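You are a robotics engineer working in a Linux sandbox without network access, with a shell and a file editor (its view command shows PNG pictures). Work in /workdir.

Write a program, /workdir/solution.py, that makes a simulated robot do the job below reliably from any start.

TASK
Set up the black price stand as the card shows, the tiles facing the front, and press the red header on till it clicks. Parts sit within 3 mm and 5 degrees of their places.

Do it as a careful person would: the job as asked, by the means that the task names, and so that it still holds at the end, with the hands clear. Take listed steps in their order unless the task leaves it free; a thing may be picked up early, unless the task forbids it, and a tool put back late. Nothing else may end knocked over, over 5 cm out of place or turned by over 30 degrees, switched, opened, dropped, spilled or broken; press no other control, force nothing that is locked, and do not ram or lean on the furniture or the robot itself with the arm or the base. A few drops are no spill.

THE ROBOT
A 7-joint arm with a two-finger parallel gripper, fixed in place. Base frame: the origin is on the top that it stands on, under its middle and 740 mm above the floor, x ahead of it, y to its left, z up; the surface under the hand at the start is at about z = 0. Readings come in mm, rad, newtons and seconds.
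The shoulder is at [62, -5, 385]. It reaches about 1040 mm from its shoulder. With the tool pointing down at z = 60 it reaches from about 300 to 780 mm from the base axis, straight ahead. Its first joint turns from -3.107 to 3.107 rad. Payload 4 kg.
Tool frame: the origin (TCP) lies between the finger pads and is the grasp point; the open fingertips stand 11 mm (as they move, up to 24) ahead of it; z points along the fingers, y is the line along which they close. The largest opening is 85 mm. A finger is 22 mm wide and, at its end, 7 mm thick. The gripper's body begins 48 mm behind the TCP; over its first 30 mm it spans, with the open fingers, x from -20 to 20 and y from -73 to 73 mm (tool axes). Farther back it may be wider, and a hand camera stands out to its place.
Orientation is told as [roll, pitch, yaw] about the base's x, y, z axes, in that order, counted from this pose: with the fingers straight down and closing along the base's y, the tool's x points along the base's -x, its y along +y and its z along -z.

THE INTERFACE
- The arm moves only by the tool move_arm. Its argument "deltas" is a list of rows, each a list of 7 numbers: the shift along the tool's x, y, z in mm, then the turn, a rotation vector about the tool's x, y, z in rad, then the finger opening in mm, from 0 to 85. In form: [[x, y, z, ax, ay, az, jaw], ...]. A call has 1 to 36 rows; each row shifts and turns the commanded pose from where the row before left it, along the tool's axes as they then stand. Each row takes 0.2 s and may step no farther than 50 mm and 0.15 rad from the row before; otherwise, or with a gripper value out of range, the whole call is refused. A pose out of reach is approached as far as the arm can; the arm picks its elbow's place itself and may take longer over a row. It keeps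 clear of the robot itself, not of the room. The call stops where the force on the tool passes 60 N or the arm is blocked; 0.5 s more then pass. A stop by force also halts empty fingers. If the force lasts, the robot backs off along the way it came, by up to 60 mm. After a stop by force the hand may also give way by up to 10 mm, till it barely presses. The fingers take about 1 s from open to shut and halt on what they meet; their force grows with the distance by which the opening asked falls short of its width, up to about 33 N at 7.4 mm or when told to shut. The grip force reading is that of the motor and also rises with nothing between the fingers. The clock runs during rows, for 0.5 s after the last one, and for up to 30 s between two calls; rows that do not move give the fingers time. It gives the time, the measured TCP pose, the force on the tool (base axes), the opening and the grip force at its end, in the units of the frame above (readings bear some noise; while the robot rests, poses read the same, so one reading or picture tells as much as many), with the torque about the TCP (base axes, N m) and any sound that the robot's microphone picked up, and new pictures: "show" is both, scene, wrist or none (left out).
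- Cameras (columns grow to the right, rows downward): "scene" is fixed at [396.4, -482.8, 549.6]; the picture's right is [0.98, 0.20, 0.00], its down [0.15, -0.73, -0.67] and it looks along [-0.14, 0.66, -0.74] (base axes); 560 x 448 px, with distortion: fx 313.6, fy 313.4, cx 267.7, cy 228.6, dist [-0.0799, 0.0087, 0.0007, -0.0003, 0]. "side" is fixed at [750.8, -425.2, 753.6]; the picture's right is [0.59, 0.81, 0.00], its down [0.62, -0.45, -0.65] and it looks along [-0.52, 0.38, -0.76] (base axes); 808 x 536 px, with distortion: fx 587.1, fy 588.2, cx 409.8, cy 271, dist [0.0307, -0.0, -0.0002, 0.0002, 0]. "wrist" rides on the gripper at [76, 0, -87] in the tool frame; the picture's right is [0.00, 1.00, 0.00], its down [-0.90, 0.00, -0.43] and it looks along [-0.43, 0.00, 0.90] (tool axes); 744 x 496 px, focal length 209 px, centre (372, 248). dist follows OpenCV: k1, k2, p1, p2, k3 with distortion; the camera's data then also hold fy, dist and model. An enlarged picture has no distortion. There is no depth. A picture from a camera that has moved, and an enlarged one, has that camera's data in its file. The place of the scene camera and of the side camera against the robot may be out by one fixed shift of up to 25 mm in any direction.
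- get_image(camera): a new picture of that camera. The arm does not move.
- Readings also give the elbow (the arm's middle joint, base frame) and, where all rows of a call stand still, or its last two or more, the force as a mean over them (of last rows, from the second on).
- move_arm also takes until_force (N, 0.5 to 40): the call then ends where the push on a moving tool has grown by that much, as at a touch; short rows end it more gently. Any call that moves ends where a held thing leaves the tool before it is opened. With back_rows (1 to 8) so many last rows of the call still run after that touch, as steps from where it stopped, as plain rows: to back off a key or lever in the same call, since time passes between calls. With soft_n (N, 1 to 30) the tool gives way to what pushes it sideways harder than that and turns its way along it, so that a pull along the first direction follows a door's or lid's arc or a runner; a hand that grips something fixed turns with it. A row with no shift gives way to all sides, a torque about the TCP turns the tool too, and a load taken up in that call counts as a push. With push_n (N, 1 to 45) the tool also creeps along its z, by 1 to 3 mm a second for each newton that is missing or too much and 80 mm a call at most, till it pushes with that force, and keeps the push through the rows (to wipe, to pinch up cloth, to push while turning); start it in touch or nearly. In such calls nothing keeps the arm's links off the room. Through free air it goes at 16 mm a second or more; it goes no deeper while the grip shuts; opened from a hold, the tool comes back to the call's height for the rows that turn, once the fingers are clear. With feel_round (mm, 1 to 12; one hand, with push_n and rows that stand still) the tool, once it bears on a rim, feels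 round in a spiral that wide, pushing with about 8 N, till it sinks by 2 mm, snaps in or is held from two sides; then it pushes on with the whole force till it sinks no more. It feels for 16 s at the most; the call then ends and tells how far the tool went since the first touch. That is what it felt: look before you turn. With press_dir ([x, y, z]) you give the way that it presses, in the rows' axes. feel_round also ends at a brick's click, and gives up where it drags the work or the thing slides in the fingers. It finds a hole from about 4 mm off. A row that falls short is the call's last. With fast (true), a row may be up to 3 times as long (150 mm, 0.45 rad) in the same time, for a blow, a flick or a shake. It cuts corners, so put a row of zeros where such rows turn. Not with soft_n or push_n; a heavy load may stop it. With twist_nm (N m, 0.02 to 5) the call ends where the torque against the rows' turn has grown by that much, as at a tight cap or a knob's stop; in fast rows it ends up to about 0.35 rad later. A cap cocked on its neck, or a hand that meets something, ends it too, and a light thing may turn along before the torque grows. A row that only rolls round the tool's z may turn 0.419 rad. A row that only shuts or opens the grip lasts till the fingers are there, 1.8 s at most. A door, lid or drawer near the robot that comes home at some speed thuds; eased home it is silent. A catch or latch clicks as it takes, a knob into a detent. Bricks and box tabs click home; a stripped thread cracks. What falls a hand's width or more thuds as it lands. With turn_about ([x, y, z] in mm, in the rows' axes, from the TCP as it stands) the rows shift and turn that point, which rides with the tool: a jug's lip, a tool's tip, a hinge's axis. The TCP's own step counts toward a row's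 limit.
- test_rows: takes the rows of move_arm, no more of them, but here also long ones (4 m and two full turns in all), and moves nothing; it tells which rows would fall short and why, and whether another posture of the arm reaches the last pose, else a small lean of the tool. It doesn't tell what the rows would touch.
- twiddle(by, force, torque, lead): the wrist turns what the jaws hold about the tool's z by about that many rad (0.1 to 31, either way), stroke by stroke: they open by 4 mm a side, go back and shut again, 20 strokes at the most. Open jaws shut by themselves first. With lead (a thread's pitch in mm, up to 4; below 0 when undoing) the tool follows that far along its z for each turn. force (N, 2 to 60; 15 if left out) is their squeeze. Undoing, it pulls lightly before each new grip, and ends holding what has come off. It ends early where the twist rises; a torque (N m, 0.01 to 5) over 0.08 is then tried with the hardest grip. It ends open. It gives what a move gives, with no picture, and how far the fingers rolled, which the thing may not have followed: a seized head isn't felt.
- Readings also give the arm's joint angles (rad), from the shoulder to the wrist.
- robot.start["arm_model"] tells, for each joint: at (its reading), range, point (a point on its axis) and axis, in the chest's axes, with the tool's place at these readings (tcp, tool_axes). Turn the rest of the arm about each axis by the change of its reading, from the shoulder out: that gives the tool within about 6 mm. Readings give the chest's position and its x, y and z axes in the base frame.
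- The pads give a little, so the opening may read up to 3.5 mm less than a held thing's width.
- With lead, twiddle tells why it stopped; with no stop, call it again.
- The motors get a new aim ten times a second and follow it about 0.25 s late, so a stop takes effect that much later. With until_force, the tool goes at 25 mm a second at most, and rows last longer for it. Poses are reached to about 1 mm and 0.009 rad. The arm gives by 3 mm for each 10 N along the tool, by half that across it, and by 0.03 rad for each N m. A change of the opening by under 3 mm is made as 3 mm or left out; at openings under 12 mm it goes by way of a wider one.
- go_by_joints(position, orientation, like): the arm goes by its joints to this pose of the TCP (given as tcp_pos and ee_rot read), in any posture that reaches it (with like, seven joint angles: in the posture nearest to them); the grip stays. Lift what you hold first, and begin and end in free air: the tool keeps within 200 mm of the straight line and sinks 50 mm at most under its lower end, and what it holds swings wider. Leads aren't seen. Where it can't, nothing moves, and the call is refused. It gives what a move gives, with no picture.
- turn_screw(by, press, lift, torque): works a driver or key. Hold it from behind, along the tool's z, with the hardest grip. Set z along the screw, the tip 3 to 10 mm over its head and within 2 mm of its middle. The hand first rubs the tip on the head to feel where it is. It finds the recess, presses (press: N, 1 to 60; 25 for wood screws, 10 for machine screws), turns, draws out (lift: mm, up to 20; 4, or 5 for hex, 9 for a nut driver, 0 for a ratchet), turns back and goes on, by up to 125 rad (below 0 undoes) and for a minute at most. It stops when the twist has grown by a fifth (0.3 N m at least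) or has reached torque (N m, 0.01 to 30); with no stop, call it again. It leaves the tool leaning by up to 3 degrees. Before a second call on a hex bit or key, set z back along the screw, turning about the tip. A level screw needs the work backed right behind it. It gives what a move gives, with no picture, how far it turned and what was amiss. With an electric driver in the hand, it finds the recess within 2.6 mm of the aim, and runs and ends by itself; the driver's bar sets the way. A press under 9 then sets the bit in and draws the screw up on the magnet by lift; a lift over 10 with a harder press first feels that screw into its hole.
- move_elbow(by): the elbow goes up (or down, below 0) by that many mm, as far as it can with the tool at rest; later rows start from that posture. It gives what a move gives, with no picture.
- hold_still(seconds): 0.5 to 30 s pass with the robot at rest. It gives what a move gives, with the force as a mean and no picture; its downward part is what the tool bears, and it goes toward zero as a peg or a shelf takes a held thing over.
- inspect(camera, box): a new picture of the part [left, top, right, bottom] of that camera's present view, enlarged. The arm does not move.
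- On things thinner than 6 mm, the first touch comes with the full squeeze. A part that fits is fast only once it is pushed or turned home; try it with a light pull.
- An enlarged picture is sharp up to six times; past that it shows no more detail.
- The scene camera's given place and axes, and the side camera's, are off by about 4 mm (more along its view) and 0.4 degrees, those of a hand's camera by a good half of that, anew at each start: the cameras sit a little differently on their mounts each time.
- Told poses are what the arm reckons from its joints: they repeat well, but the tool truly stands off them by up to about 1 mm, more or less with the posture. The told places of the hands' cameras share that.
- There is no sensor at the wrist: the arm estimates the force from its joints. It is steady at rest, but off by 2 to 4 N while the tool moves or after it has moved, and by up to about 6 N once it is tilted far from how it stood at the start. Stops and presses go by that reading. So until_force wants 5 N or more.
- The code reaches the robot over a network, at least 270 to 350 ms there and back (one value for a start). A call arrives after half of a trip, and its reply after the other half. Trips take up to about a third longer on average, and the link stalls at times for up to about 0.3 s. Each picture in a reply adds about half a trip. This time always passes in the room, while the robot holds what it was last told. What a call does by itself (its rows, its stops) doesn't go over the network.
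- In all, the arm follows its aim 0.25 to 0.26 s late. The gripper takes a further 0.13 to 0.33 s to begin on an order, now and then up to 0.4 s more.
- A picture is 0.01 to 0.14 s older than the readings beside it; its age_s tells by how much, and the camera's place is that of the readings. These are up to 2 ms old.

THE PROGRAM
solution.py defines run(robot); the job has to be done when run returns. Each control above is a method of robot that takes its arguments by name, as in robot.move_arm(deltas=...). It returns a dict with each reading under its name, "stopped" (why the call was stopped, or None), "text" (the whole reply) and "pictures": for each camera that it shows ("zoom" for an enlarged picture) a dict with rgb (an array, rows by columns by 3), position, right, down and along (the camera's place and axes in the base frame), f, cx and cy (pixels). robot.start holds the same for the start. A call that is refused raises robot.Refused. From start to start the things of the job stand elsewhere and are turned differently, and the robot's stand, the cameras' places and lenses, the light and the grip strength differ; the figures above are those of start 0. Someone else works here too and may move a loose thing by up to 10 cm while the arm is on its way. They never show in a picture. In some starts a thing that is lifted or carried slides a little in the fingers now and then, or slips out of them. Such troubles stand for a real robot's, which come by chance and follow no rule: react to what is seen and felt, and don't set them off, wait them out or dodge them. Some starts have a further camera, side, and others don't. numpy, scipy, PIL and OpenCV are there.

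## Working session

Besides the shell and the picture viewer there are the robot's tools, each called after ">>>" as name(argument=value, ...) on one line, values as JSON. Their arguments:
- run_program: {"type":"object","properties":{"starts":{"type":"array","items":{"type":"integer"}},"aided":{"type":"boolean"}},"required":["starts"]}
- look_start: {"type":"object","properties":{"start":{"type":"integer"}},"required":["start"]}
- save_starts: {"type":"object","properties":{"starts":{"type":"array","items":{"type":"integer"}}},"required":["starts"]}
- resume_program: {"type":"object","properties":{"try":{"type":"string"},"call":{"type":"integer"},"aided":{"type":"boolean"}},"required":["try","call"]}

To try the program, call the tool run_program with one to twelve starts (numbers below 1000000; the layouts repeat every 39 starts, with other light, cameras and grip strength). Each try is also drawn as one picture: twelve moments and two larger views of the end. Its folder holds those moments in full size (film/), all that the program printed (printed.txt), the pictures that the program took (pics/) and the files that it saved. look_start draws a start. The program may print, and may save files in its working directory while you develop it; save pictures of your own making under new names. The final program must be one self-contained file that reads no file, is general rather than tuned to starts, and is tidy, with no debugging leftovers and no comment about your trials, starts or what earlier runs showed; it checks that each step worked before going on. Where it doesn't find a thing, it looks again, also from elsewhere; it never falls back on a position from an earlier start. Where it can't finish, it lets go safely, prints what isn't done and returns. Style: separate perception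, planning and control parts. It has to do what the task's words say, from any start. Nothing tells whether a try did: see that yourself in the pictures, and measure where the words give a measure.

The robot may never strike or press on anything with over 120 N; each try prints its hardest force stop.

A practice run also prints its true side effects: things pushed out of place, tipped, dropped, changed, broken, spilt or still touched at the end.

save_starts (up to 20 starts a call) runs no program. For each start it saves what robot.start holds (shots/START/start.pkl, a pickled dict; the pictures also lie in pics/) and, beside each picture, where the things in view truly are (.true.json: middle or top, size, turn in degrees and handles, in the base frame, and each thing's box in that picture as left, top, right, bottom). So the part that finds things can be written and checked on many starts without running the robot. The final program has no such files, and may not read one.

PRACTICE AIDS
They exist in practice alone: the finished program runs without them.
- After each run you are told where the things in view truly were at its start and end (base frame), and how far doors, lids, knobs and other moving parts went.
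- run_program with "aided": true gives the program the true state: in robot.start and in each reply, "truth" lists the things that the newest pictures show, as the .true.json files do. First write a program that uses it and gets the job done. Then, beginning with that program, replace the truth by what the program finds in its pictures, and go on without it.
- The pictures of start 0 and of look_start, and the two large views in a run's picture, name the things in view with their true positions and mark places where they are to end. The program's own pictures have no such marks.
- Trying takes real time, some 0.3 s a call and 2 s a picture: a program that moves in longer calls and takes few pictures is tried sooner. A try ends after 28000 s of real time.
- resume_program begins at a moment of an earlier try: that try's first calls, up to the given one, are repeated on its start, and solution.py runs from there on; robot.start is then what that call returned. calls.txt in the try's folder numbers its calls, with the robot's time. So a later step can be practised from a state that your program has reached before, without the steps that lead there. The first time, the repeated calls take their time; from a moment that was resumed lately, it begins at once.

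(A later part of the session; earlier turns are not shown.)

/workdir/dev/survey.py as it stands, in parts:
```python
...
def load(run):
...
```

>>> run_program(starts=[242,243,244,245,246,247,248,249,250,251,252,253])

```text
start 242: the program ran to its end; ended at 326 s after 136 calls; force stops 0; side effects: none; picture: runs/045_start242/film.png
truly, at the start (base frame, mm): price stand middle [467.0, 319.0, 42.0], turned -139.0 degrees; currency tile middle [734.0, 151.0, 39.0], turned -172.0 degrees; number two tile middle [794.0, 241.0, 39.0], turned -172.0 degrees; number six tile middle [287.0, 360.0, 39.0], turned 177.0 degrees; number two tile middle [210.0, 284.0, 39.0], turned 177.0 degrees; sale header middle [401.0, 166.0, 18.0], turned -171.0 degrees; price change card middle [446.0, 13.0, 133.0], turned 178.0 degrees; number nine tile middle [282.0, 280.0, 39.0], turned 177.0 degrees; number nine tile middle [723.0, 231.0, 39.0], turned -172.0 degrees; tile holder middle [249.0, 322.0, 9.0], turned 177.0 degrees; number four tile middle [215.0, 364.0, 39.0], turned 177.0 degrees; tile holder middle [764.0, 196.0, 9.0], turned -172.0 degrees; number three tile middle [805.0, 162.0, 39.0], turned -172.0 degrees
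truly, at the end (base frame, mm): price stand middle [467.0, 319.0, 42.0], turned -139.0 degrees; currency tile middle [519.0, 365.0, 43.0], turned -139.0 degrees; number two tile middle [485.0, 335.0, 43.0], turned -139.0 degrees; number six tile middle [450.0, 304.0, 43.0], turned -139.0 degrees; number two tile middle [415.0, 274.0, 43.0], turned -139.0 degrees; sale header middle [467.0, 319.0, 92.0], turned -139.0 degrees; number nine tile middle [282.0, 280.0, 39.0], turned 177.0 degrees; tile holder middle [249.0, 322.0, 9.0], turned 177.0 degrees; number four tile middle [215.0, 364.0, 39.0], turned 177.0 degrees; number nine tile middle [723.0, 231.0, 39.0], turned -172.0 degrees; price change card middle [446.0, 13.0, 133.0], turned 178.0 degrees; tile holder middle [764.0, 196.0, 9.0], turned -172.0 degrees
The price stand is set up as the card shows, and the header has clicked on.

start 243: the program ran to its end; ended at 475 s after 158 calls; force stops 0; side effects: none; picture: runs/045_start243/film.png
truly, at the start (base frame, mm): price stand middle [543.0, -156.0, 42.0], turned 122.0 degrees; currency tile middle [692.0, -279.0, 39.0], turned 113.0 degrees; number two tile middle [794.0, -314.0, 39.0], turned 113.0 degrees; number six tile middle [448.0, 77.0, 39.0], turned 108.0 degrees; number two tile middle [349.0, 121.0, 39.0], turned 108.0 degrees; sale header middle [383.0, -146.0, 11.0], turned 137.0 degrees; number four tile middle [425.0, 146.0, 39.0], turned 108.0 degrees; number nine tile middle [372.0, 53.0, 39.0], turned 108.0 degrees; tile holder middle [398.0, 99.0, 9.0], turned 108.0 degrees
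truly, at the end (base frame, mm): price stand middle [543.0, -157.0, 42.0], turned 122.0 degrees; currency tile middle [579.0, -216.0, 43.0], turned 121.0 degrees; number two tile middle [554.0, -176.0, 43.0], turned 122.0 degrees; number six tile middle [530.0, -137.0, 43.0], turned 121.0 degrees; number two tile middle [506.0, -98.0, 43.0], turned 121.0 degrees; sale header middle [543.0, -157.0, 92.0], turned 122.0 degrees; number nine tile middle [766.0, -248.0, 39.0], turned 113.0 degrees; tile holder middle [743.0, -296.0, 9.0], turned 113.0 degrees; number three tile middle [720.0, -345.0, 39.0], turned 113.0 degrees; number nine tile middle [371.0, 53.0, 39.0], turned 108.0 degrees; price change card middle [395.0, -388.0, 133.0], turned 131.0 degrees; tile holder middle [398.0, 99.0, 9.0], turned 108.0 degrees; number four tile middle [425.0, 146.0, 39.0], turned 108.0 degrees
The price stand is set up as the card shows, and the header has clicked on.

start 244: the program ran to its end; ended at 344 s after 137 calls; force stops 0; side effects: none; picture: runs/045_start244/film.png
truly, at the start (base frame, mm): price stand middle [463.0, 112.0, 42.0], turned 40.0 degrees; currency tile middle [319.0, -67.0, 39.0], turned 76.0 degrees; number two tile middle [380.0, -156.0, 39.0], turned 76.0 degrees; number six tile middle [638.0, 208.0, 39.0], turned 35.0 degrees; number two tile middle [650.0, 315.0, 39.0], turned 35.0 degrees; sale header middle [431.0, 210.0, 18.0], turned 47.0 degrees; price change card middle [267.0, 276.0, 133.0], turned 47.0 degrees; number nine tile middle [591.0, 273.0, 39.0], turned 35.0 degrees; tile holder middle [644.0, 261.0, 9.0], turned 35.0 degrees; number four tile middle [696.0, 250.0, 39.0], turned 35.0 degrees
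truly, at the end (base frame, mm): price stand middle [463.0, 111.0, 42.0], turned 40.0 degrees; currency tile middle [410.0, 67.0, 43.0], turned 40.0 degrees; number two tile middle [516.0, 155.0, 43.0], turned 40.0 degrees; number six tile middle [481.0, 126.0, 43.0], turned 40.0 degrees; number two tile middle [445.0, 96.0, 43.0], turned 40.0 degrees; sale header middle [463.0, 111.0, 92.0], turned 40.0 degrees; number nine tile middle [397.0, -86.0, 39.0], turned 76.0 degrees; number nine tile middle [591.0, 273.0, 39.0], turned 35.0 degrees; tile holder middle [349.0, -111.0, 9.0], turned 76.0 degrees; tile holder middle [644.0, 261.0, 9.0], turned 35.0 degrees; number four tile middle [696.0, 250.0, 39.0], turned 35.0 degrees; number three tile middle [302.0, -137.0, 39.0], turned 76.0 degrees; price change card middle [267.0, 276.0, 133.0], turned 47.0 degrees
The price stand is set up as the card shows, and the header has clicked on.

start 245: the program ran to its end; ended at 402 s after 153 calls; force stops 0; side effects: none; picture: runs/045_start245/film.png
truly, at the start (base frame, mm): price stand middle [268.0, -155.0, 42.0], turned -173.0 degrees; currency tile middle [579.0, -185.0, 39.0], turned -141.0 degrees; number two tile middle [585.0, -77.0, 39.0], turned -141.0 degrees; number six tile middle [65.0, -175.0, 39.0], turned -172.0 degrees; number two tile middle [5.0, -264.0, 39.0], turned -172.0 degrees; sale header middle [272.0, -245.0, 18.0], turned -176.0 degrees; price change card middle [208.0, -441.0, 133.0], turned 173.0 degrees; number nine tile middle [76.0, -254.0, 39.0], turned -172.0 degrees; tile holder middle [35.0, -220.0, 9.0], turned -172.0 degrees; number four tile middle [-6.0, -185.0, 39.0], turned -172.0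 degrees
truly, at the end (base frame, mm): price stand middle [268.0, -155.0, 42.0], turned -173.0 degrees; currency tile middle [336.0, -147.0, 43.0], turned -173.0 degrees; number two tile middle [199.0, -163.0, 43.0], turned -173.0 degrees; number six tile middle [245.0, -157.0, 43.0], turned -173.0 degrees; number two tile middle [290.0, -152.0, 43.0], turned -173.0 degrees; sale header middle [268.0, -155.0, 92.0], turned -173.0 degrees; number nine tile middle [529.0, -122.0, 39.0], turned -141.0 degrees; tile holder middle [582.0, -131.0, 9.0], turned -141.0 degrees; number nine tile middle [76.0, -254.0, 39.0], turned -172.0 degrees; number three tile middle [635.0, -140.0, 39.0], turned -141.0 degrees; number four tile middle [-6.0, -185.0, 39.0], turned -172.0 degrees; tile holder middle [35.0, -220.0, 9.0], turned -172.0 degrees
Trying again, as the stand was not found.
The price stand is set up as the card shows, and the header has clicked on.

start 246: the program ran to its end; ended at 480 s after 158 calls; force stops 0; side effects: none; picture: runs/045_start246/film.png
truly, at the start (base frame, mm): price stand middle [403.0, -255.0, 42.0], turned -2.0 degrees; currency tile middle [619.0, -434.0, 39.0], turned -175.0 degrees; number two tile middle [683.0, -348.0, 39.0], turned -175.0 degrees; number six tile middle [107.0, -215.0, 39.0], turned 158.0 degrees; number two tile middle [10.0, -263.0, 39.0], turned 158.0 degrees; sale header middle [334.0, -372.0, 11.0], turned 7.0 degrees; price change card middle [330.0, -552.0, 133.0], turned 177.0 degrees; number nine tile middle [611.0, -355.0, 39.0], turned -175.0 degrees; number nine tile middle [77.0, -289.0, 39.0], turned 158.0 degrees; tile holder middle [651.0, -391.0, 9.0], turned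 -175.0 degrees
truly, at the end (base frame, mm): price stand middle [404.0, -254.0, 42.0], turned -1.0 degrees; currency tile middle [335.0, -253.0, 43.0], turned -1.0 degrees; number two tile middle [381.0, -254.0, 43.0], turned -1.0 degrees; number six tile middle [427.0, -255.0, 43.0], turned -1.0 degrees; number two tile middle [472.0, -255.0, 43.0], turned -1.0 degrees; sale header middle [404.0, -254.0, 92.0], turned -1.0 degrees; price change card middle [330.0, -552.0, 133.0], turned 177.0 degrees; number nine tile middle [611.0, -355.0, 39.0], turned -175.0 degrees; tile holder middle [651.0, -391.0, 9.0], turned -175.0 degrees; number three tile middle [691.0, -428.0, 39.0], turned -175.0 degrees; number nine tile middle [77.0, -289.0, 39.0], turned 158.0 degrees; tile holder middle [58.0, -239.0, 9.0], turned 158.0 degrees; number four tile middle [40.0, -189.0, 39.0], turned 158.0 degrees
The price stand is set up as the card shows, and the header has clicked on.

start 247: the program ran to its end; ended at 523 s after 191 calls; force stops 0; side effects: none; picture: runs/045_start247/film.png
truly, at the start (base frame, mm): price stand middle [489.0, 187.0, 42.0], turned -147.0 degrees; currency tile middle [721.0, 333.0, 39.0], turned -99.0 degrees; number two tile middle [654.0, 417.0, 39.0], turned -99.0 degrees; number six tile middle [350.0, 16.0, 39.0], turned -149.0 degrees; number two tile middle [329.0, -90.0, 39.0], turned -149.0 degrees; sale header middle [561.0, 102.0, 11.0], turned 42.0 degrees; number nine tile middle [642.0, 346.0, 39.0], turned -99.0 degrees; number four tile middle [288.0, -21.0, 39.0], turned -149.0 degrees
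truly, at the end (base frame, mm): price stand middle [489.0, 187.0, 42.0], turned -147.0 degrees; currency tile middle [547.0, 225.0, 43.0], turned -146.0 degrees; number two tile middle [509.0, 199.0, 43.0], turned -147.0 degrees; number six tile middle [470.0, 174.0, 43.0], turned -147.0 degrees; number two tile middle [431.0, 149.0, 43.0], turned -147.0 degrees; sale header middle [489.0, 187.0, 92.0], turned -147.0 degrees; number nine tile middle [642.0, 346.0, 39.0], turned -99.0 degrees; tile holder middle [688.0, 375.0, 9.0], turned -99.0 degrees; number nine tile middle [391.0, -53.0, 39.0], turned -149.0 degrees; number four tile middle [288.0, -21.0, 39.0], turned -149.0 degrees; tile holder middle [339.0, -37.0, 9.0], turned -149.0 degrees; number three tile middle [733.0, 404.0, 39.0], turned -99.0 degrees; price change card middle [758.0, 52.0, 133.0], turned -140.0 degrees
Trying again, as the header slipped out of the fingers.
The price stand is set up as the card shows, and the header has clicked on.

start 248: the program ran to its end; ended at 407 s after 159 calls; force stops 0; side effects: none; picture: runs/045_start248/film.png
truly, at the start (base frame, mm): price stand middle [511.0, 220.0, 42.0], turned -158.0 degrees; currency tile middle [731.0, 275.0, 39.0], turned -160.0 degrees; number two tile middle [771.0, 376.0, 39.0], turned -160.0 degrees; number six tile middle [405.0, 40.0, 39.0], turned -125.0 degrees; number two tile middle [430.0, -65.0, 39.0], turned -125.0 degrees; sale header middle [629.0, 130.0, 18.0], turned -133.0 degrees; number nine tile middle [703.0, 350.0, 39.0], turned -160.0 degrees; number nine tile middle [471.0, -6.0, 39.0], turned -125.0 degrees; number four tile middle [364.0, -19.0, 39.0], turned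 -125.0 degrees
truly, at the end (base frame, mm): price stand middle [511.0, 220.0, 42.0], turned -158.0 degrees; currency tile middle [575.0, 246.0, 43.0], turned -158.0 degrees; number two tile middle [533.0, 229.0, 43.0], turned -158.0 degrees; number six tile middle [490.0, 212.0, 43.0], turned -158.0 degrees; number two tile middle [448.0, 194.0, 43.0], turned -158.0 degrees; sale header middle [511.0, 220.0, 92.0], turned 22.0 degrees; number nine tile middle [703.0, 350.0, 39.0], turned -160.0 degrees; number nine tile middle [471.0, -6.0, 39.0], turned -125.0 degrees; tile holder middle [417.0, -12.0, 9.0], turned -125.0 degrees; tile holder middle [751.0, 325.0, 9.0], turned -160.0 degrees; number four tile middle [364.0, -19.0, 39.0], turned -125.0 degrees; price change card middle [685.0, -38.0, 133.0], turned -134.0 degrees; number three tile middle [799.0, 301.0, 39.0], turned -160.0 degrees
Trying again, as the tile slipped out of the fingers.
The price stand is set up as the card shows, and the header has clicked on.

start 249: the program ran to its end; ended at 371 s after 138 calls; force stops 0; side effects: none; picture: runs/045_start249/film.png
truly, at the start (base frame, mm): price stand middle [381.0, 316.0, 42.0], turned -3.0 degrees; currency tile middle [596.0, 329.0, 39.0], turned 179.0 degrees; number two tile middle [670.0, 407.0, 39.0], turned 179.0 degrees; number six tile middle [163.0, 325.0, 39.0], turned 147.0 degrees; number two tile middle [59.0, 297.0, 39.0], turned 147.0 degrees; sale header middle [345.0, 189.0, 18.0], turned -152.0 degrees; number four tile middle [103.0, 364.0, 39.0], turned 147.0 degrees; number nine tile middle [120.0, 257.0, 39.0], turned 147.0 degrees; tile holder middle [111.0, 311.0, 9.0], turned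 147.0 degrees
truly, at the end (base frame, mm): price stand middle [381.0, 316.0, 42.0], turned -3.0 degrees; currency tile middle [312.0, 320.0, 43.0], turned -3.0 degrees; number two tile middle [358.0, 317.0, 43.0], turned -3.0 degrees; number six tile middle [404.0, 315.0, 43.0], turned -3.0 degrees; number two tile middle [449.0, 313.0, 43.0], turned -3.0 degrees; sale header middle [381.0, 316.0, 92.0], turned -3.0 degrees; price change card middle [465.0, -2.0, 133.0], turned -179.0 degrees; number nine tile middle [120.0, 257.0, 39.0], turned 147.0 degrees; number nine tile middle [598.0, 409.0, 39.0], turned 179.0 degrees; tile holder middle [111.0, 311.0, 9.0], turned 147.0 degrees; tile holder middle [633.0, 368.0, 9.0], turned 179.0 degrees; number three tile middle [668.0, 327.0, 39.0], turned 179.0 degrees; number four tile middle [103.0, 364.0, 39.0], turned 147.0 degrees
The price stand is set up as the card shows, and the header has clicked on.

start 250: the program ran to its end; ended at 478 s after 160 calls; force stops 0; side effects: none; picture: runs/045_start250/film.png
truly, at the start (base frame, mm): price stand middle [370.0, -191.0, 42.0], turned -8.0 degrees; currency tile middle [607.0, -178.0, 39.0], turned -161.0 degrees; number two tile middle [650.0, -79.0, 39.0], turned -161.0 degrees; number six tile middle [154.0, -183.0, 39.0], turned -180.0 degrees; number two tile middle [83.0, -263.0, 39.0], turned -180.0 degrees; sale header middle [334.0, -284.0, 11.0], turned 1.0 degrees; price change card middle [332.0, -443.0, 133.0], turned -176.0 degrees; number nine tile middle [582.0, -102.0, 39.0], turned -161.0 degrees; number three tile middle [675.0, -155.0, 39.0], turned -161.0 degrees; tile holder middle [628.0, -129.0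, 9.0], turned -161.0 degrees; number nine tile middle [155.0, -263.0, 39.0], turned -180.0 degrees
truly, at the end (base frame, mm): price stand middle [370.0, -191.0, 42.0], turned -8.0 degrees; currency tile middle [302.0, -181.0, 43.0], turned -8.0 degrees; number two tile middle [438.0, -200.0, 43.0], turned -8.0 degrees; number six tile middle [392.0, -194.0, 43.0], turned -8.0 degrees; number two tile middle [347.0, -187.0, 43.0], turned -8.0 degrees; sale header middle [370.0, -191.0, 92.0], turned -8.0 degrees; price change card middle [332.0, -443.0, 133.0], turned -176.0 degrees; number nine tile middle [155.0, -263.0, 39.0], turned -180.0 degrees; number nine tile middle [582.0, -102.0, 39.0], turned -161.0 degrees; tile holder middle [119.0, -223.0, 9.0], turned -180.0 degrees; number four tile middle [82.0, -183.0, 39.0], turned -180.0 degrees; tile holder middle [628.0, -129.0, 9.0], turned -161.0 degrees; number three tile middle [675.0, -155.0, 39.0], turned -161.0 degrees
The price stand is set up as the card shows, and the header has clicked on.

start 251: the program ran to its end; ended at 342 s after 138 calls; force stops 0; side effects: none; picture: runs/045_start251/film.png
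truly, at the start (base frame, mm): price stand middle [385.0, -207.0, 42.0], turned 162.0 degrees; currency tile middle [631.0, -160.0, 39.0], turned 171.0 degrees; number two tile middle [715.0, -93.0, 39.0], turned 171.0 degrees; number six tile middle [174.0, -175.0, 39.0], turned -169.0 degrees; number two tile middle [119.0, -267.0, 39.0], turned -169.0 degrees; sale header middle [366.0, -320.0, 18.0], turned -180.0 degrees; number nine tile middle [644.0, -81.0, 39.0], turned 171.0 degrees; tile holder middle [673.0, -127.0, 9.0], turned 171.0 degrees; number three tile middle [702.0, -172.0, 39.0], turned 171.0 degrees
truly, at the end (base frame, mm): price stand middle [385.0, -207.0, 42.0], turned 162.0 degrees; currency tile middle [450.0, -229.0, 43.0], turned 162.0 degrees; number two tile middle [406.0, -214.0, 43.0], turned 162.0 degrees; number six tile middle [362.0, -200.0, 43.0], turned 162.0 degrees; number two tile middle [319.0, -186.0, 43.0], turned 162.0 degrees; sale header middle [385.0, -207.0, 92.0], turned -18.0 degrees; number nine tile middle [190.0, -253.0, 39.0], turned -169.0 degrees; number nine tile middle [644.0, -81.0, 39.0], turned 171.0 degrees; tile holder middle [673.0, -127.0, 9.0], turned 171.0 degrees; tile holder middle [147.0, -221.0, 9.0], turned -169.0 degrees; number three tile middle [702.0, -172.0, 39.0], turned 171.0 degrees; number four tile middle [104.0, -188.0, 39.0], turned -169.0 degrees; price change card middle [351.0, -481.0, 133.0], turned 173.0 degrees
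The price stand is set up as the card shows, and the header has clicked on.

start 252: the program ran to its end; ended at 366 s after 140 calls; force stops 0; side effects: none; picture: runs/045_start252/film.png
truly, at the start (base frame, mm): price stand middle [353.0, 252.0, 42.0], turned 3.0 degrees; currency tile middle [98.0, 330.0, 39.0], turned -22.0 degrees; number two tile middle [2.0, 282.0, 39.0], turned -22.0 degrees; number six tile middle [588.0, 272.0, 39.0], turned -35.0 degrees; number two tile middle [693.0, 296.0, 39.0], turned -35.0 degrees; sale header middle [337.0, 351.0, 18.0], turned 0.0 degrees; number four tile middle [647.0, 231.0, 39.0], turned -35.0 degrees; tile holder middle [641.0, 284.0, 9.0], turned -35.0 degrees; number nine tile middle [634.0, 338.0, 39.0], turned -35.0 degrees; price change card middle [411.0, 540.0, 133.0], turned 7.0 degrees
truly, at the end (base frame, mm): price stand middle [353.0, 252.0, 42.0], turned 3.0 degrees; currency tile middle [285.0, 249.0, 43.0], turned 3.0 degrees; number two tile middle [331.0, 251.0, 43.0], turned 3.0 degrees; number six tile middle [376.0, 253.0, 43.0], turned 3.0 degrees; number two tile middle [422.0, 255.0, 43.0], turned 3.0 degrees; sale header middle [353.0, 252.0, 92.0], turned -177.0 degrees; price change card middle [411.0, 540.0, 133.0], turned 7.0 degrees; number nine tile middle [634.0, 338.0, 39.0], turned -35.0 degrees; number nine tile middle [68.0, 255.0, 39.0], turned -22.0 degrees; number four tile middle [647.0, 231.0, 39.0], turned -35.0 degrees; tile holder middle [641.0, 284.0, 9.0], turned -35.0 degrees; tile holder middle [50.0, 306.0, 9.0], turned -22.0 degrees; number three tile middle [31.0, 357.0, 39.0], turned -22.0 degrees
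The price stand is set up as the card shows, and the header has clicked on.

start 253: the program ran to its end; ended at 504 s after 178 calls; force stops 0; side effects: none; picture: runs/045_start253/film.png
truly, at the start (base frame, mm): price stand middle [343.0, -174.0, 42.0], turned 179.0 degrees; currency tile middle [596.0, -192.0, 39.0], turned 167.0 degrees; number two tile middle [684.0, -130.0, 39.0], turned 167.0 degrees; number six tile middle [143.0, -162.0, 39.0], turned -162.0 degrees; number two tile middle [99.0, -260.0, 39.0], turned -162.0 degrees; sale header middle [406.0, -247.0, 11.0], turned 0.0 degrees; number nine tile middle [614.0, -114.0, 39.0], turned 167.0 degrees; number three tile middle [666.0, -208.0, 39.0], turned 167.0 degrees; tile holder middle [640.0, -161.0, 9.0], turned 167.0 degrees
truly, at the end (base frame, mm): price stand middle [343.0, -174.0, 42.0], turned 179.0 degrees; currency tile middle [412.0, -175.0, 43.0], turned 179.0 degrees; number two tile middle [367.0, -175.0, 43.0], turned 179.0 degrees; number six tile middle [320.0, -174.0, 43.0], turned 179.0 degrees; number two tile middle [274.0, -173.0, 43.0], turned 179.0 degrees; sale header middle [343.0, -174.0, 92.0], turned -1.0 degrees; number nine tile middle [168.0, -238.0, 39.0], turned -162.0 degrees; tile holder middle [121.0, -211.0, 9.0], turned -162.0 degrees; number four tile middle [75.0, -184.0, 39.0], turned -162.0 degrees; price change card middle [236.0, -455.0, 133.0], turned -180.0 degrees; number nine tile middle [614.0, -114.0, 39.0], turned 167.0 degrees; tile holder middle [640.0, -161.0, 9.0], turned 167.0 degrees; number three tile middle [666.0, -208.0, 39.0], turned 167.0 degrees
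Trying again, as no place to look from.
Trying again, as no place to look from.
Trying again, as no place to look from.
Trying again, as the stand was not found.
Trying again, as the tile slipped out of the fingers.
The price stand is set up as the card shows, and the header has clicked on.
```

```bash
cd /workdir && cmp solution.py old/solution_043.py && echo same && wc -l solution.py && ls runs | tail -5 && grep -n -i -E "trial|debug|start [0-9]|earlier run|open\(|pickle|truth|imwrite|\.save" solution.py | head
```

```text
same
1960 solution.py
045_start249
045_start250
045_start251
045_start252
045_start253
```

View /workdir/runs/045_start253/film.png

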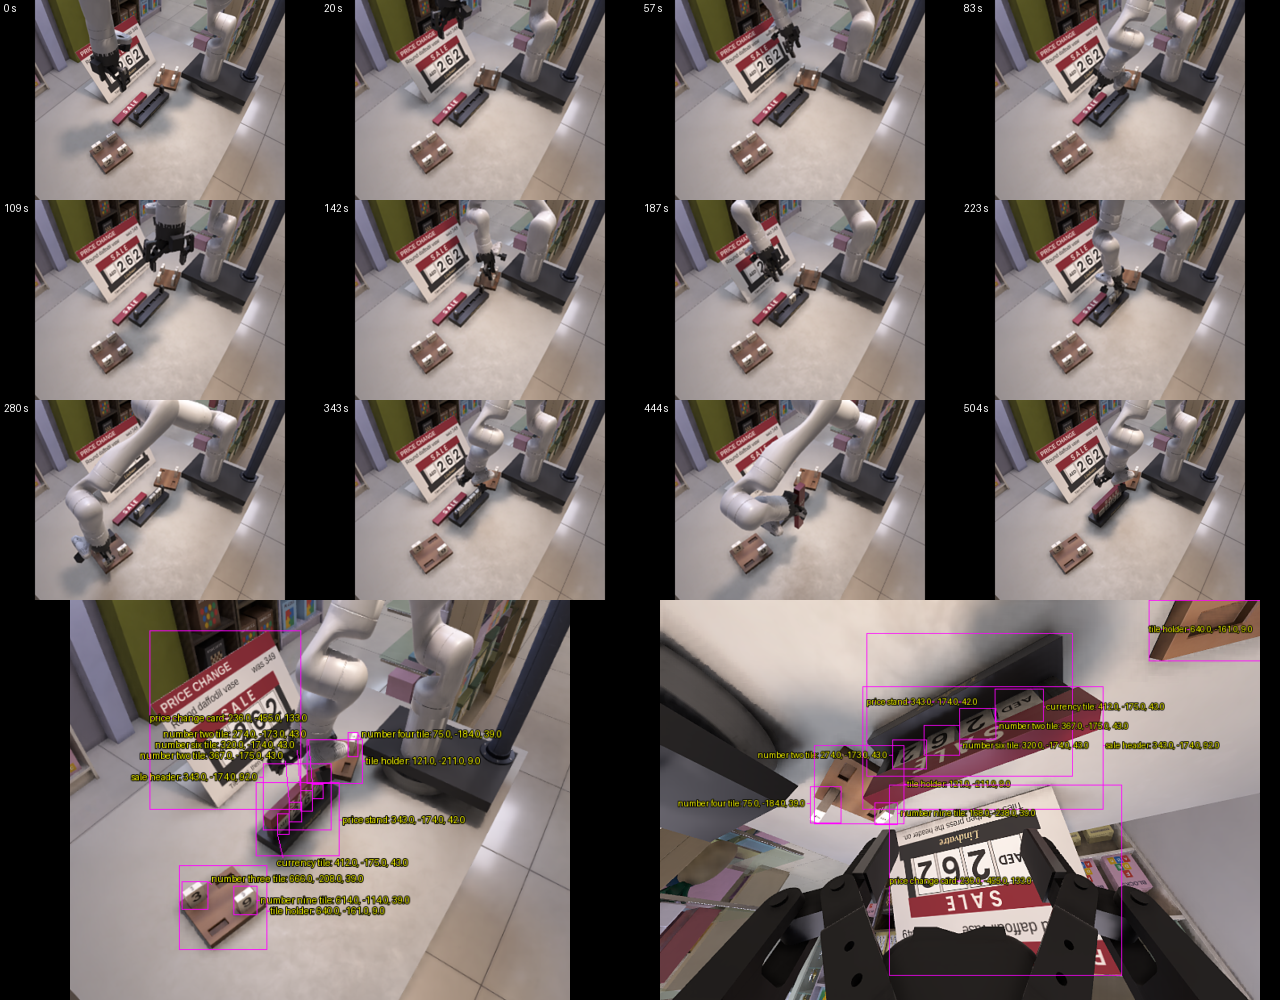

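>>> run_program(starts=[254,255,263])

```text
start 254: the program ran to its end; ended at 330 s after 138 calls; force stops 0; side effects: none; picture: runs/046_start254/film.png
truly, at the start (base frame, mm): price stand middle [249.0, 457.0, 42.0], turned -87.0 degrees; currency tile middle [208.0, 658.0, 39.0], turned -117.0 degrees; number two tile middle [169.0, 758.0, 39.0], turned -117.0 degrees; number six tile middle [250.0, 174.0, 39.0], turned -82.0 degrees; number two tile middle [339.0, 114.0, 39.0], turned -82.0 degrees; sale header middle [350.0, 487.0, 18.0], turned -86.0 degrees; number nine tile middle [137.0, 694.0, 39.0], turned -117.0 degrees; tile holder middle [189.0, 708.0, 9.0], turned -117.0 degrees; number three tile middle [241.0, 722.0, 39.0], turned -117.0 degrees
truly, at the end (base frame, mm): price stand middle [249.0, 457.0, 42.0], turned -87.0 degrees; currency tile middle [246.0, 526.0, 43.0], turned -87.0 degrees; number two tile middle [248.0, 480.0, 43.0], turned -87.0 degrees; number six tile middle [250.0, 434.0, 43.0], turned -87.0 degrees; number two tile middle [252.0, 389.0, 43.0], turned -87.0 degrees; sale header middle [249.0, 457.0, 92.0], turned -87.0 degrees; number nine tile middle [329.0, 185.0, 39.0], turned -82.0 degrees; tile holder middle [294.0, 144.0, 9.0], turned -82.0 degrees; number nine tile middle [137.0, 694.0, 39.0], turned -117.0 degrees; number four tile middle [259.0, 103.0, 39.0], turned -82.0 degrees; number three tile middle [241.0, 722.0, 39.0], turned -117.0 degrees; tile holder middle [189.0, 708.0, 9.0], turned -117.0 degrees; price change card middle [529.0, 538.0, 133.0], turned -96.0 degrees
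The price stand is set up as the card shows, and the header has clicked on.

start 255: the program ran to its end; ended at 471 s after 163 calls; force stops 0; side effects: none; picture: runs/046_start255/film.png
truly, at the start (base frame, mm): price stand middle [335.0, -161.0, 42.0], turned 175.0 degrees; currency tile middle [613.0, -292.0, 39.0], turned 171.0 degrees; number two tile middle [696.0, -224.0, 39.0], turned 171.0 degrees; number six tile middle [104.0, -230.0, 39.0], turned 151.0 degrees; number two tile middle [2.0, -265.0, 39.0], turned 151.0 degrees; sale header middle [432.0, -287.0, 11.0], turned -14.0 degrees; price change card middle [375.0, -457.0, 133.0], turned 178.0 degrees; number nine tile middle [625.0, -213.0, 39.0], turned 171.0 degrees; number three tile middle [684.0, -303.0, 39.0], turned 171.0 degrees; tile holder middle [654.0, -258.0, 9.0], turned 171.0 degrees; number nine tile middle [65.0, -300.0, 39.0], turned 151.0 degrees
truly, at the end (base frame, mm): price stand middle [335.0, -161.0, 42.0], turned 175.0 degrees; currency tile middle [404.0, -167.0, 43.0], turned 175.0 degrees; number two tile middle [359.0, -163.0, 43.0], turned 175.0 degrees; number six tile middle [313.0, -159.0, 43.0], turned 175.0 degrees; number two tile middle [267.0, -154.0, 43.0], turned 175.0 degrees; sale header middle [335.0, -161.0, 92.0], turned -5.0 degrees; number nine tile middle [625.0, -213.0, 39.0], turned 171.0 degrees; number four tile middle [41.0, -195.0, 39.0], turned 151.0 degrees; tile holder middle [53.0, -247.0, 9.0], turned 151.0 degrees
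The price stand is set up as the card shows, and the header has clicked on.

start 263: the program ran to its end; ended at 833 s after 279 calls; force stops 0; side effects: none; picture: runs/046_start263/film.png
truly, at the start (base frame, mm): price stand middle [455.0, 283.0, 42.0], turned -179.0 degrees; currency tile middle [736.0, 227.0, 39.0], turned -145.0 degrees; number two tile middle [749.0, 334.0, 39.0], turned -145.0 degrees; number six tile middle [267.0, 375.0, 39.0], turned 170.0 degrees; number two tile middle [182.0, 310.0, 39.0], turned 170.0 degrees; sale header middle [484.0, 199.0, 18.0], turned -176.0 degrees; number four tile middle [196.0, 388.0, 39.0], turned 170.0 degrees; tile holder middle [224.0, 343.0, 9.0], turned 170.0 degrees; number nine tile middle [253.0, 297.0, 39.0], turned 170.0 degrees
truly, at the end (base frame, mm): price stand middle [441.0, 309.0, 42.0], turned -179.0 degrees; currency tile middle [510.0, 310.0, 43.0], turned -179.0 degrees; number two tile middle [464.0, 310.0, 43.0], turned -179.0 degrees; number six tile middle [418.0, 309.0, 43.0], turned -180.0 degrees; number two tile middle [372.0, 308.0, 43.0], turned -179.0 degrees; sale header middle [441.0, 309.0, 92.0], turned 1.0 degrees; number nine tile middle [253.0, 297.0, 39.0], turned 170.0 degrees; tile holder middle [224.0, 343.0, 9.0], turned 170.0 degrees; number four tile middle [196.0, 388.0, 39.0], turned 170.0 degrees; number nine tile middle [690.0, 293.0, 39.0], turned -145.0 degrees; tile holder middle [742.0, 280.0, 9.0], turned -145.0 degrees; number three tile middle [795.0, 268.0, 39.0], turned -145.0 degrees; price change card middle [624.0, 15.0, 133.0], turned 178.0 degrees
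Trying again, as the tile slipped out of the fingers.
Trying again, as the tile was not found again.
Trying again, as the tile slipped out of the fingers.
The price stand is set up as the card shows, and the header has clicked on.
```

View /workdir/runs/046_start263/film.png

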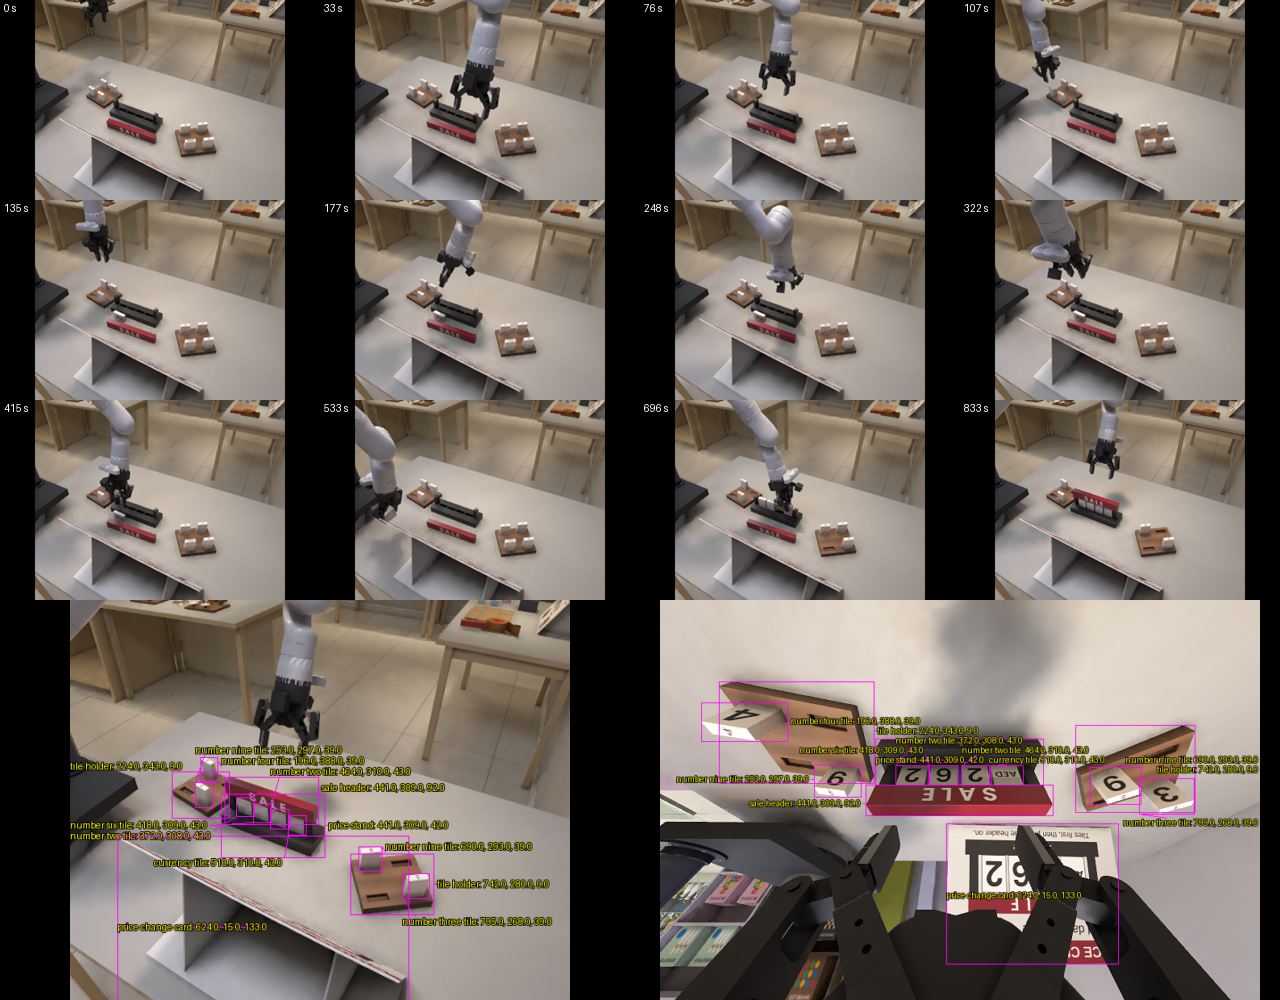

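```bash
cd /workdir && cmp solution.py old/solution_043.py && echo same; ls runs/046_start263; cat runs/046_start263/printed.txt; ls runs/046_start263/pics | wc -l; cut -c1-170 runs/046_start263/calls.txt | head -60
```

```text
same
calls.txt
film
film.png
pics
printed.txt
solution.py
Trying again, as the tile slipped out of the fingers.
Trying again, as the tile was not found again.
Trying again, as the tile slipped out of the fingers.
The price stand is set up as the card shows, and the header has clicked on.
240
1 2.0 s move_arm
2 4.8 s go_by_joints
3 5.1 s get_image
4 12.4 s go_by_joints
5 12.8 s get_image
6 20.2 s go_by_joints
7 20.5 s get_image
8 33.1 s go_by_joints
9 33.5 s inspect
10 40.5 s go_by_joints
11 40.8 s inspect
12 43.6 s go_by_joints
13 44.0 s inspect
14 52.4 s go_by_joints
15 52.8 s inspect
16 60.6 s go_by_joints
17 60.9 s inspect
18 69.1 s go_by_joints
19 69.4 s inspect
20 76.4 s go_by_joints
21 76.8 s inspect
22 85.3 s go_by_joints
23 85.7 s inspect
24 92.4 s go_by_joints
25 92.8 s inspect
26 100.7 s move_arm
27 107.5 s go_by_joints
28 107.9 s inspect
29 110.8 s move_arm
30 111.2 s inspect
31 113.5 s move_arm
32 115.2 s move_arm
33 119.8 s move_arm
34 120.2 s inspect
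35 121.9 s go_by_joints
36 124.9 s go_by_joints
37 126.6 s move_arm
38 126.9 s get_image
39 129.3 s go_by_joints
40 129.6 s inspect
41 135.0 s go_by_joints
42 135.4 s inspect
43 142.0 s go_by_joints
44 142.3 s inspect
45 148.0 s go_by_joints
46 148.3 s inspect
47 154.2 s go_by_joints
48 154.5 s inspect
49 156.3 s go_by_joints
50 156.6 s inspect
51 162.5 s go_by_joints
52 162.9 s inspect
53 169.9 s go_by_joints
54 170.3 s inspect
55 177.4 s go_by_joints
56 177.8 s inspect
57 182.4 s go_by_joints
58 182.8 s inspect
59 183.3 s inspect
60 183.9 s inspect
```

```bash
cd /workdir/runs/046_start263 && ls pics | head -50 | tr '\n' ' '; echo; ls film; python3 - <<'E'
import json,glob
for f in sorted(glob.glob('pics/*.json'))[:26]:
    d=json.load(open(f))
    print(f, [round(x) for x in d.get('position',[])], {k:d[k] for k in d if k in('time','age_s')})
E
```

```text
000_scene.json 000_scene.png 000_side.json 000_side.png 000_wrist.json 000_wrist.png 003_wrist.json 003_wrist.png 007_wrist.json 007_wrist.png 010_wrist.json 010_wrist.png 013_zoom.json 013_zoom.png 016_zoom.json 016_zoom.png 018_zoom.json 018_zoom.png 021_zoom.json 021_zoom.png 024_zoom.json 024_zoom.png 027_zoom.json 027_zoom.png 030_zoom.json 030_zoom.png 033_zoom.json 033_zoom.png 036_zoom.json 036_zoom.png 041_zoom.json 041_zoom.png 043_zoom.json 043_zoom.png 049_zoom.json 049_zoom.png 054_wrist.json 054_wrist.png 056_zoom.json 056_zoom.png 059_zoom.json 059_zoom.png 061_zoom.json 061_zoom.png 064_zoom.json 064_zoom.png 067_zoom.json 067_zoom.png 069_zoom.json 069_zoom.png 
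00_0s.png
01_33s.png
02_76s.png
03_107s.png
04_135s.png
05_177s.png
06_248s.png
07_322s.png
08_415s.png
09_533s.png
10_696s.png
11_833s.png
pics/000_scene.json [837, -242, 673] {'age_s': 0.052}
pics/000_side.json [-1036, 1363, 1282] {'age_s': 0.053}
pics/000_wrist.json [49, 498, 414] {'age_s': 0.026}
pics/003_wrist.json [239, 298, 507] {'age_s': 0.04}
pics/007_wrist.json [364, 340, 507] {'age_s': 0.03}
pics/010_wrist.json [336, 212, 507] {'age_s': 0.049}
pics/013_zoom.json [630, 224, 311] {'age_s': 0.032}
pics/016_zoom.json [769, 112, 277] {'age_s': 0.033}
pics/018_zoom.json [647, 421, 276] {'age_s': 0.04}
pics/021_zoom.json [207, 242, 277] {'age_s': 0.039}
pics/024_zoom.json [255, 510, 240] {'age_s': 0.047}
pics/027_zoom.json [493, 100, 240] {'age_s': 0.031}
pics/030_zoom.json [471, 367, 241] {'age_s': 0.048}
pics/033_zoom.json [459, 115, 240] {'age_s': 0.047}
pics/036_zoom.json [452, 452, 241] {'age_s': 0.022}
pics/041_zoom.json [257, 297, 222] {'age_s': 0.052}
pics/043_zoom.json [257, 296, 178] {'age_s': 0.041}
pics/049_zoom.json [258, 296, 243] {'age_s': 0.033}
pics/054_wrist.json [460, 284, 242] {'age_s': 0.029}
pics/056_zoom.json [402, 383, 277] {'age_s': 0.021}
pics/059_zoom.json [294, 248, 346] {'age_s': 0.029}
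pics/061_zoom.json [549, 244, 311] {'age_s': 0.025}
pics/064_zoom.json [563, 297, 240] {'age_s': 0.019}
pics/067_zoom.json [302, 280, 241] {'age_s': 0.024}
pics/069_zoom.json [296, 280, 240] {'age_s': 0.027}
pics/072_zoom.json [556, 298, 242] {'age_s': 0.048}
```

```bash
cd /workdir/runs/046_start263 && python3 - <<'E'
from PIL import Image
fs=['film/03_107s.png','film/04_135s.png','pics/036_zoom.png','pics/049_zoom.png','pics/054_wrist.png','pics/056_zoom.png']
W,H=560,400
o=Image.new('RGB',(W*3,H*2))
for i,f in enumerate(fs):
    im=Image.open(f).convert('RGB'); im.thumbnail((W,H)); o.paste(im,((i%3)*W,(i//3)*H))
o.save('/tmp/m263.png')
E
```

```text
(no output)
```

View /tmp/m263.png

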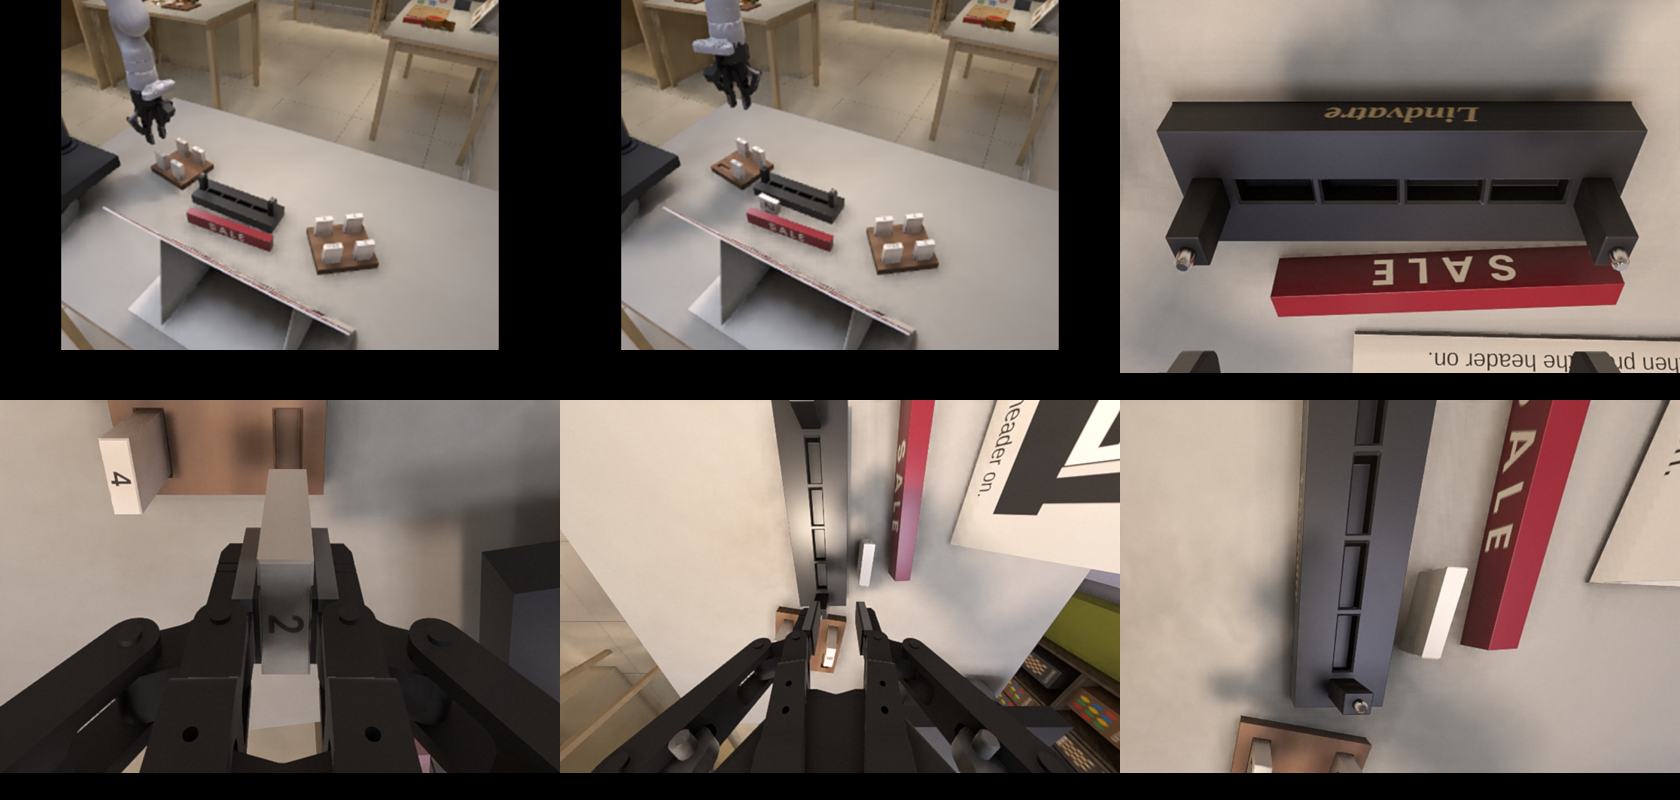

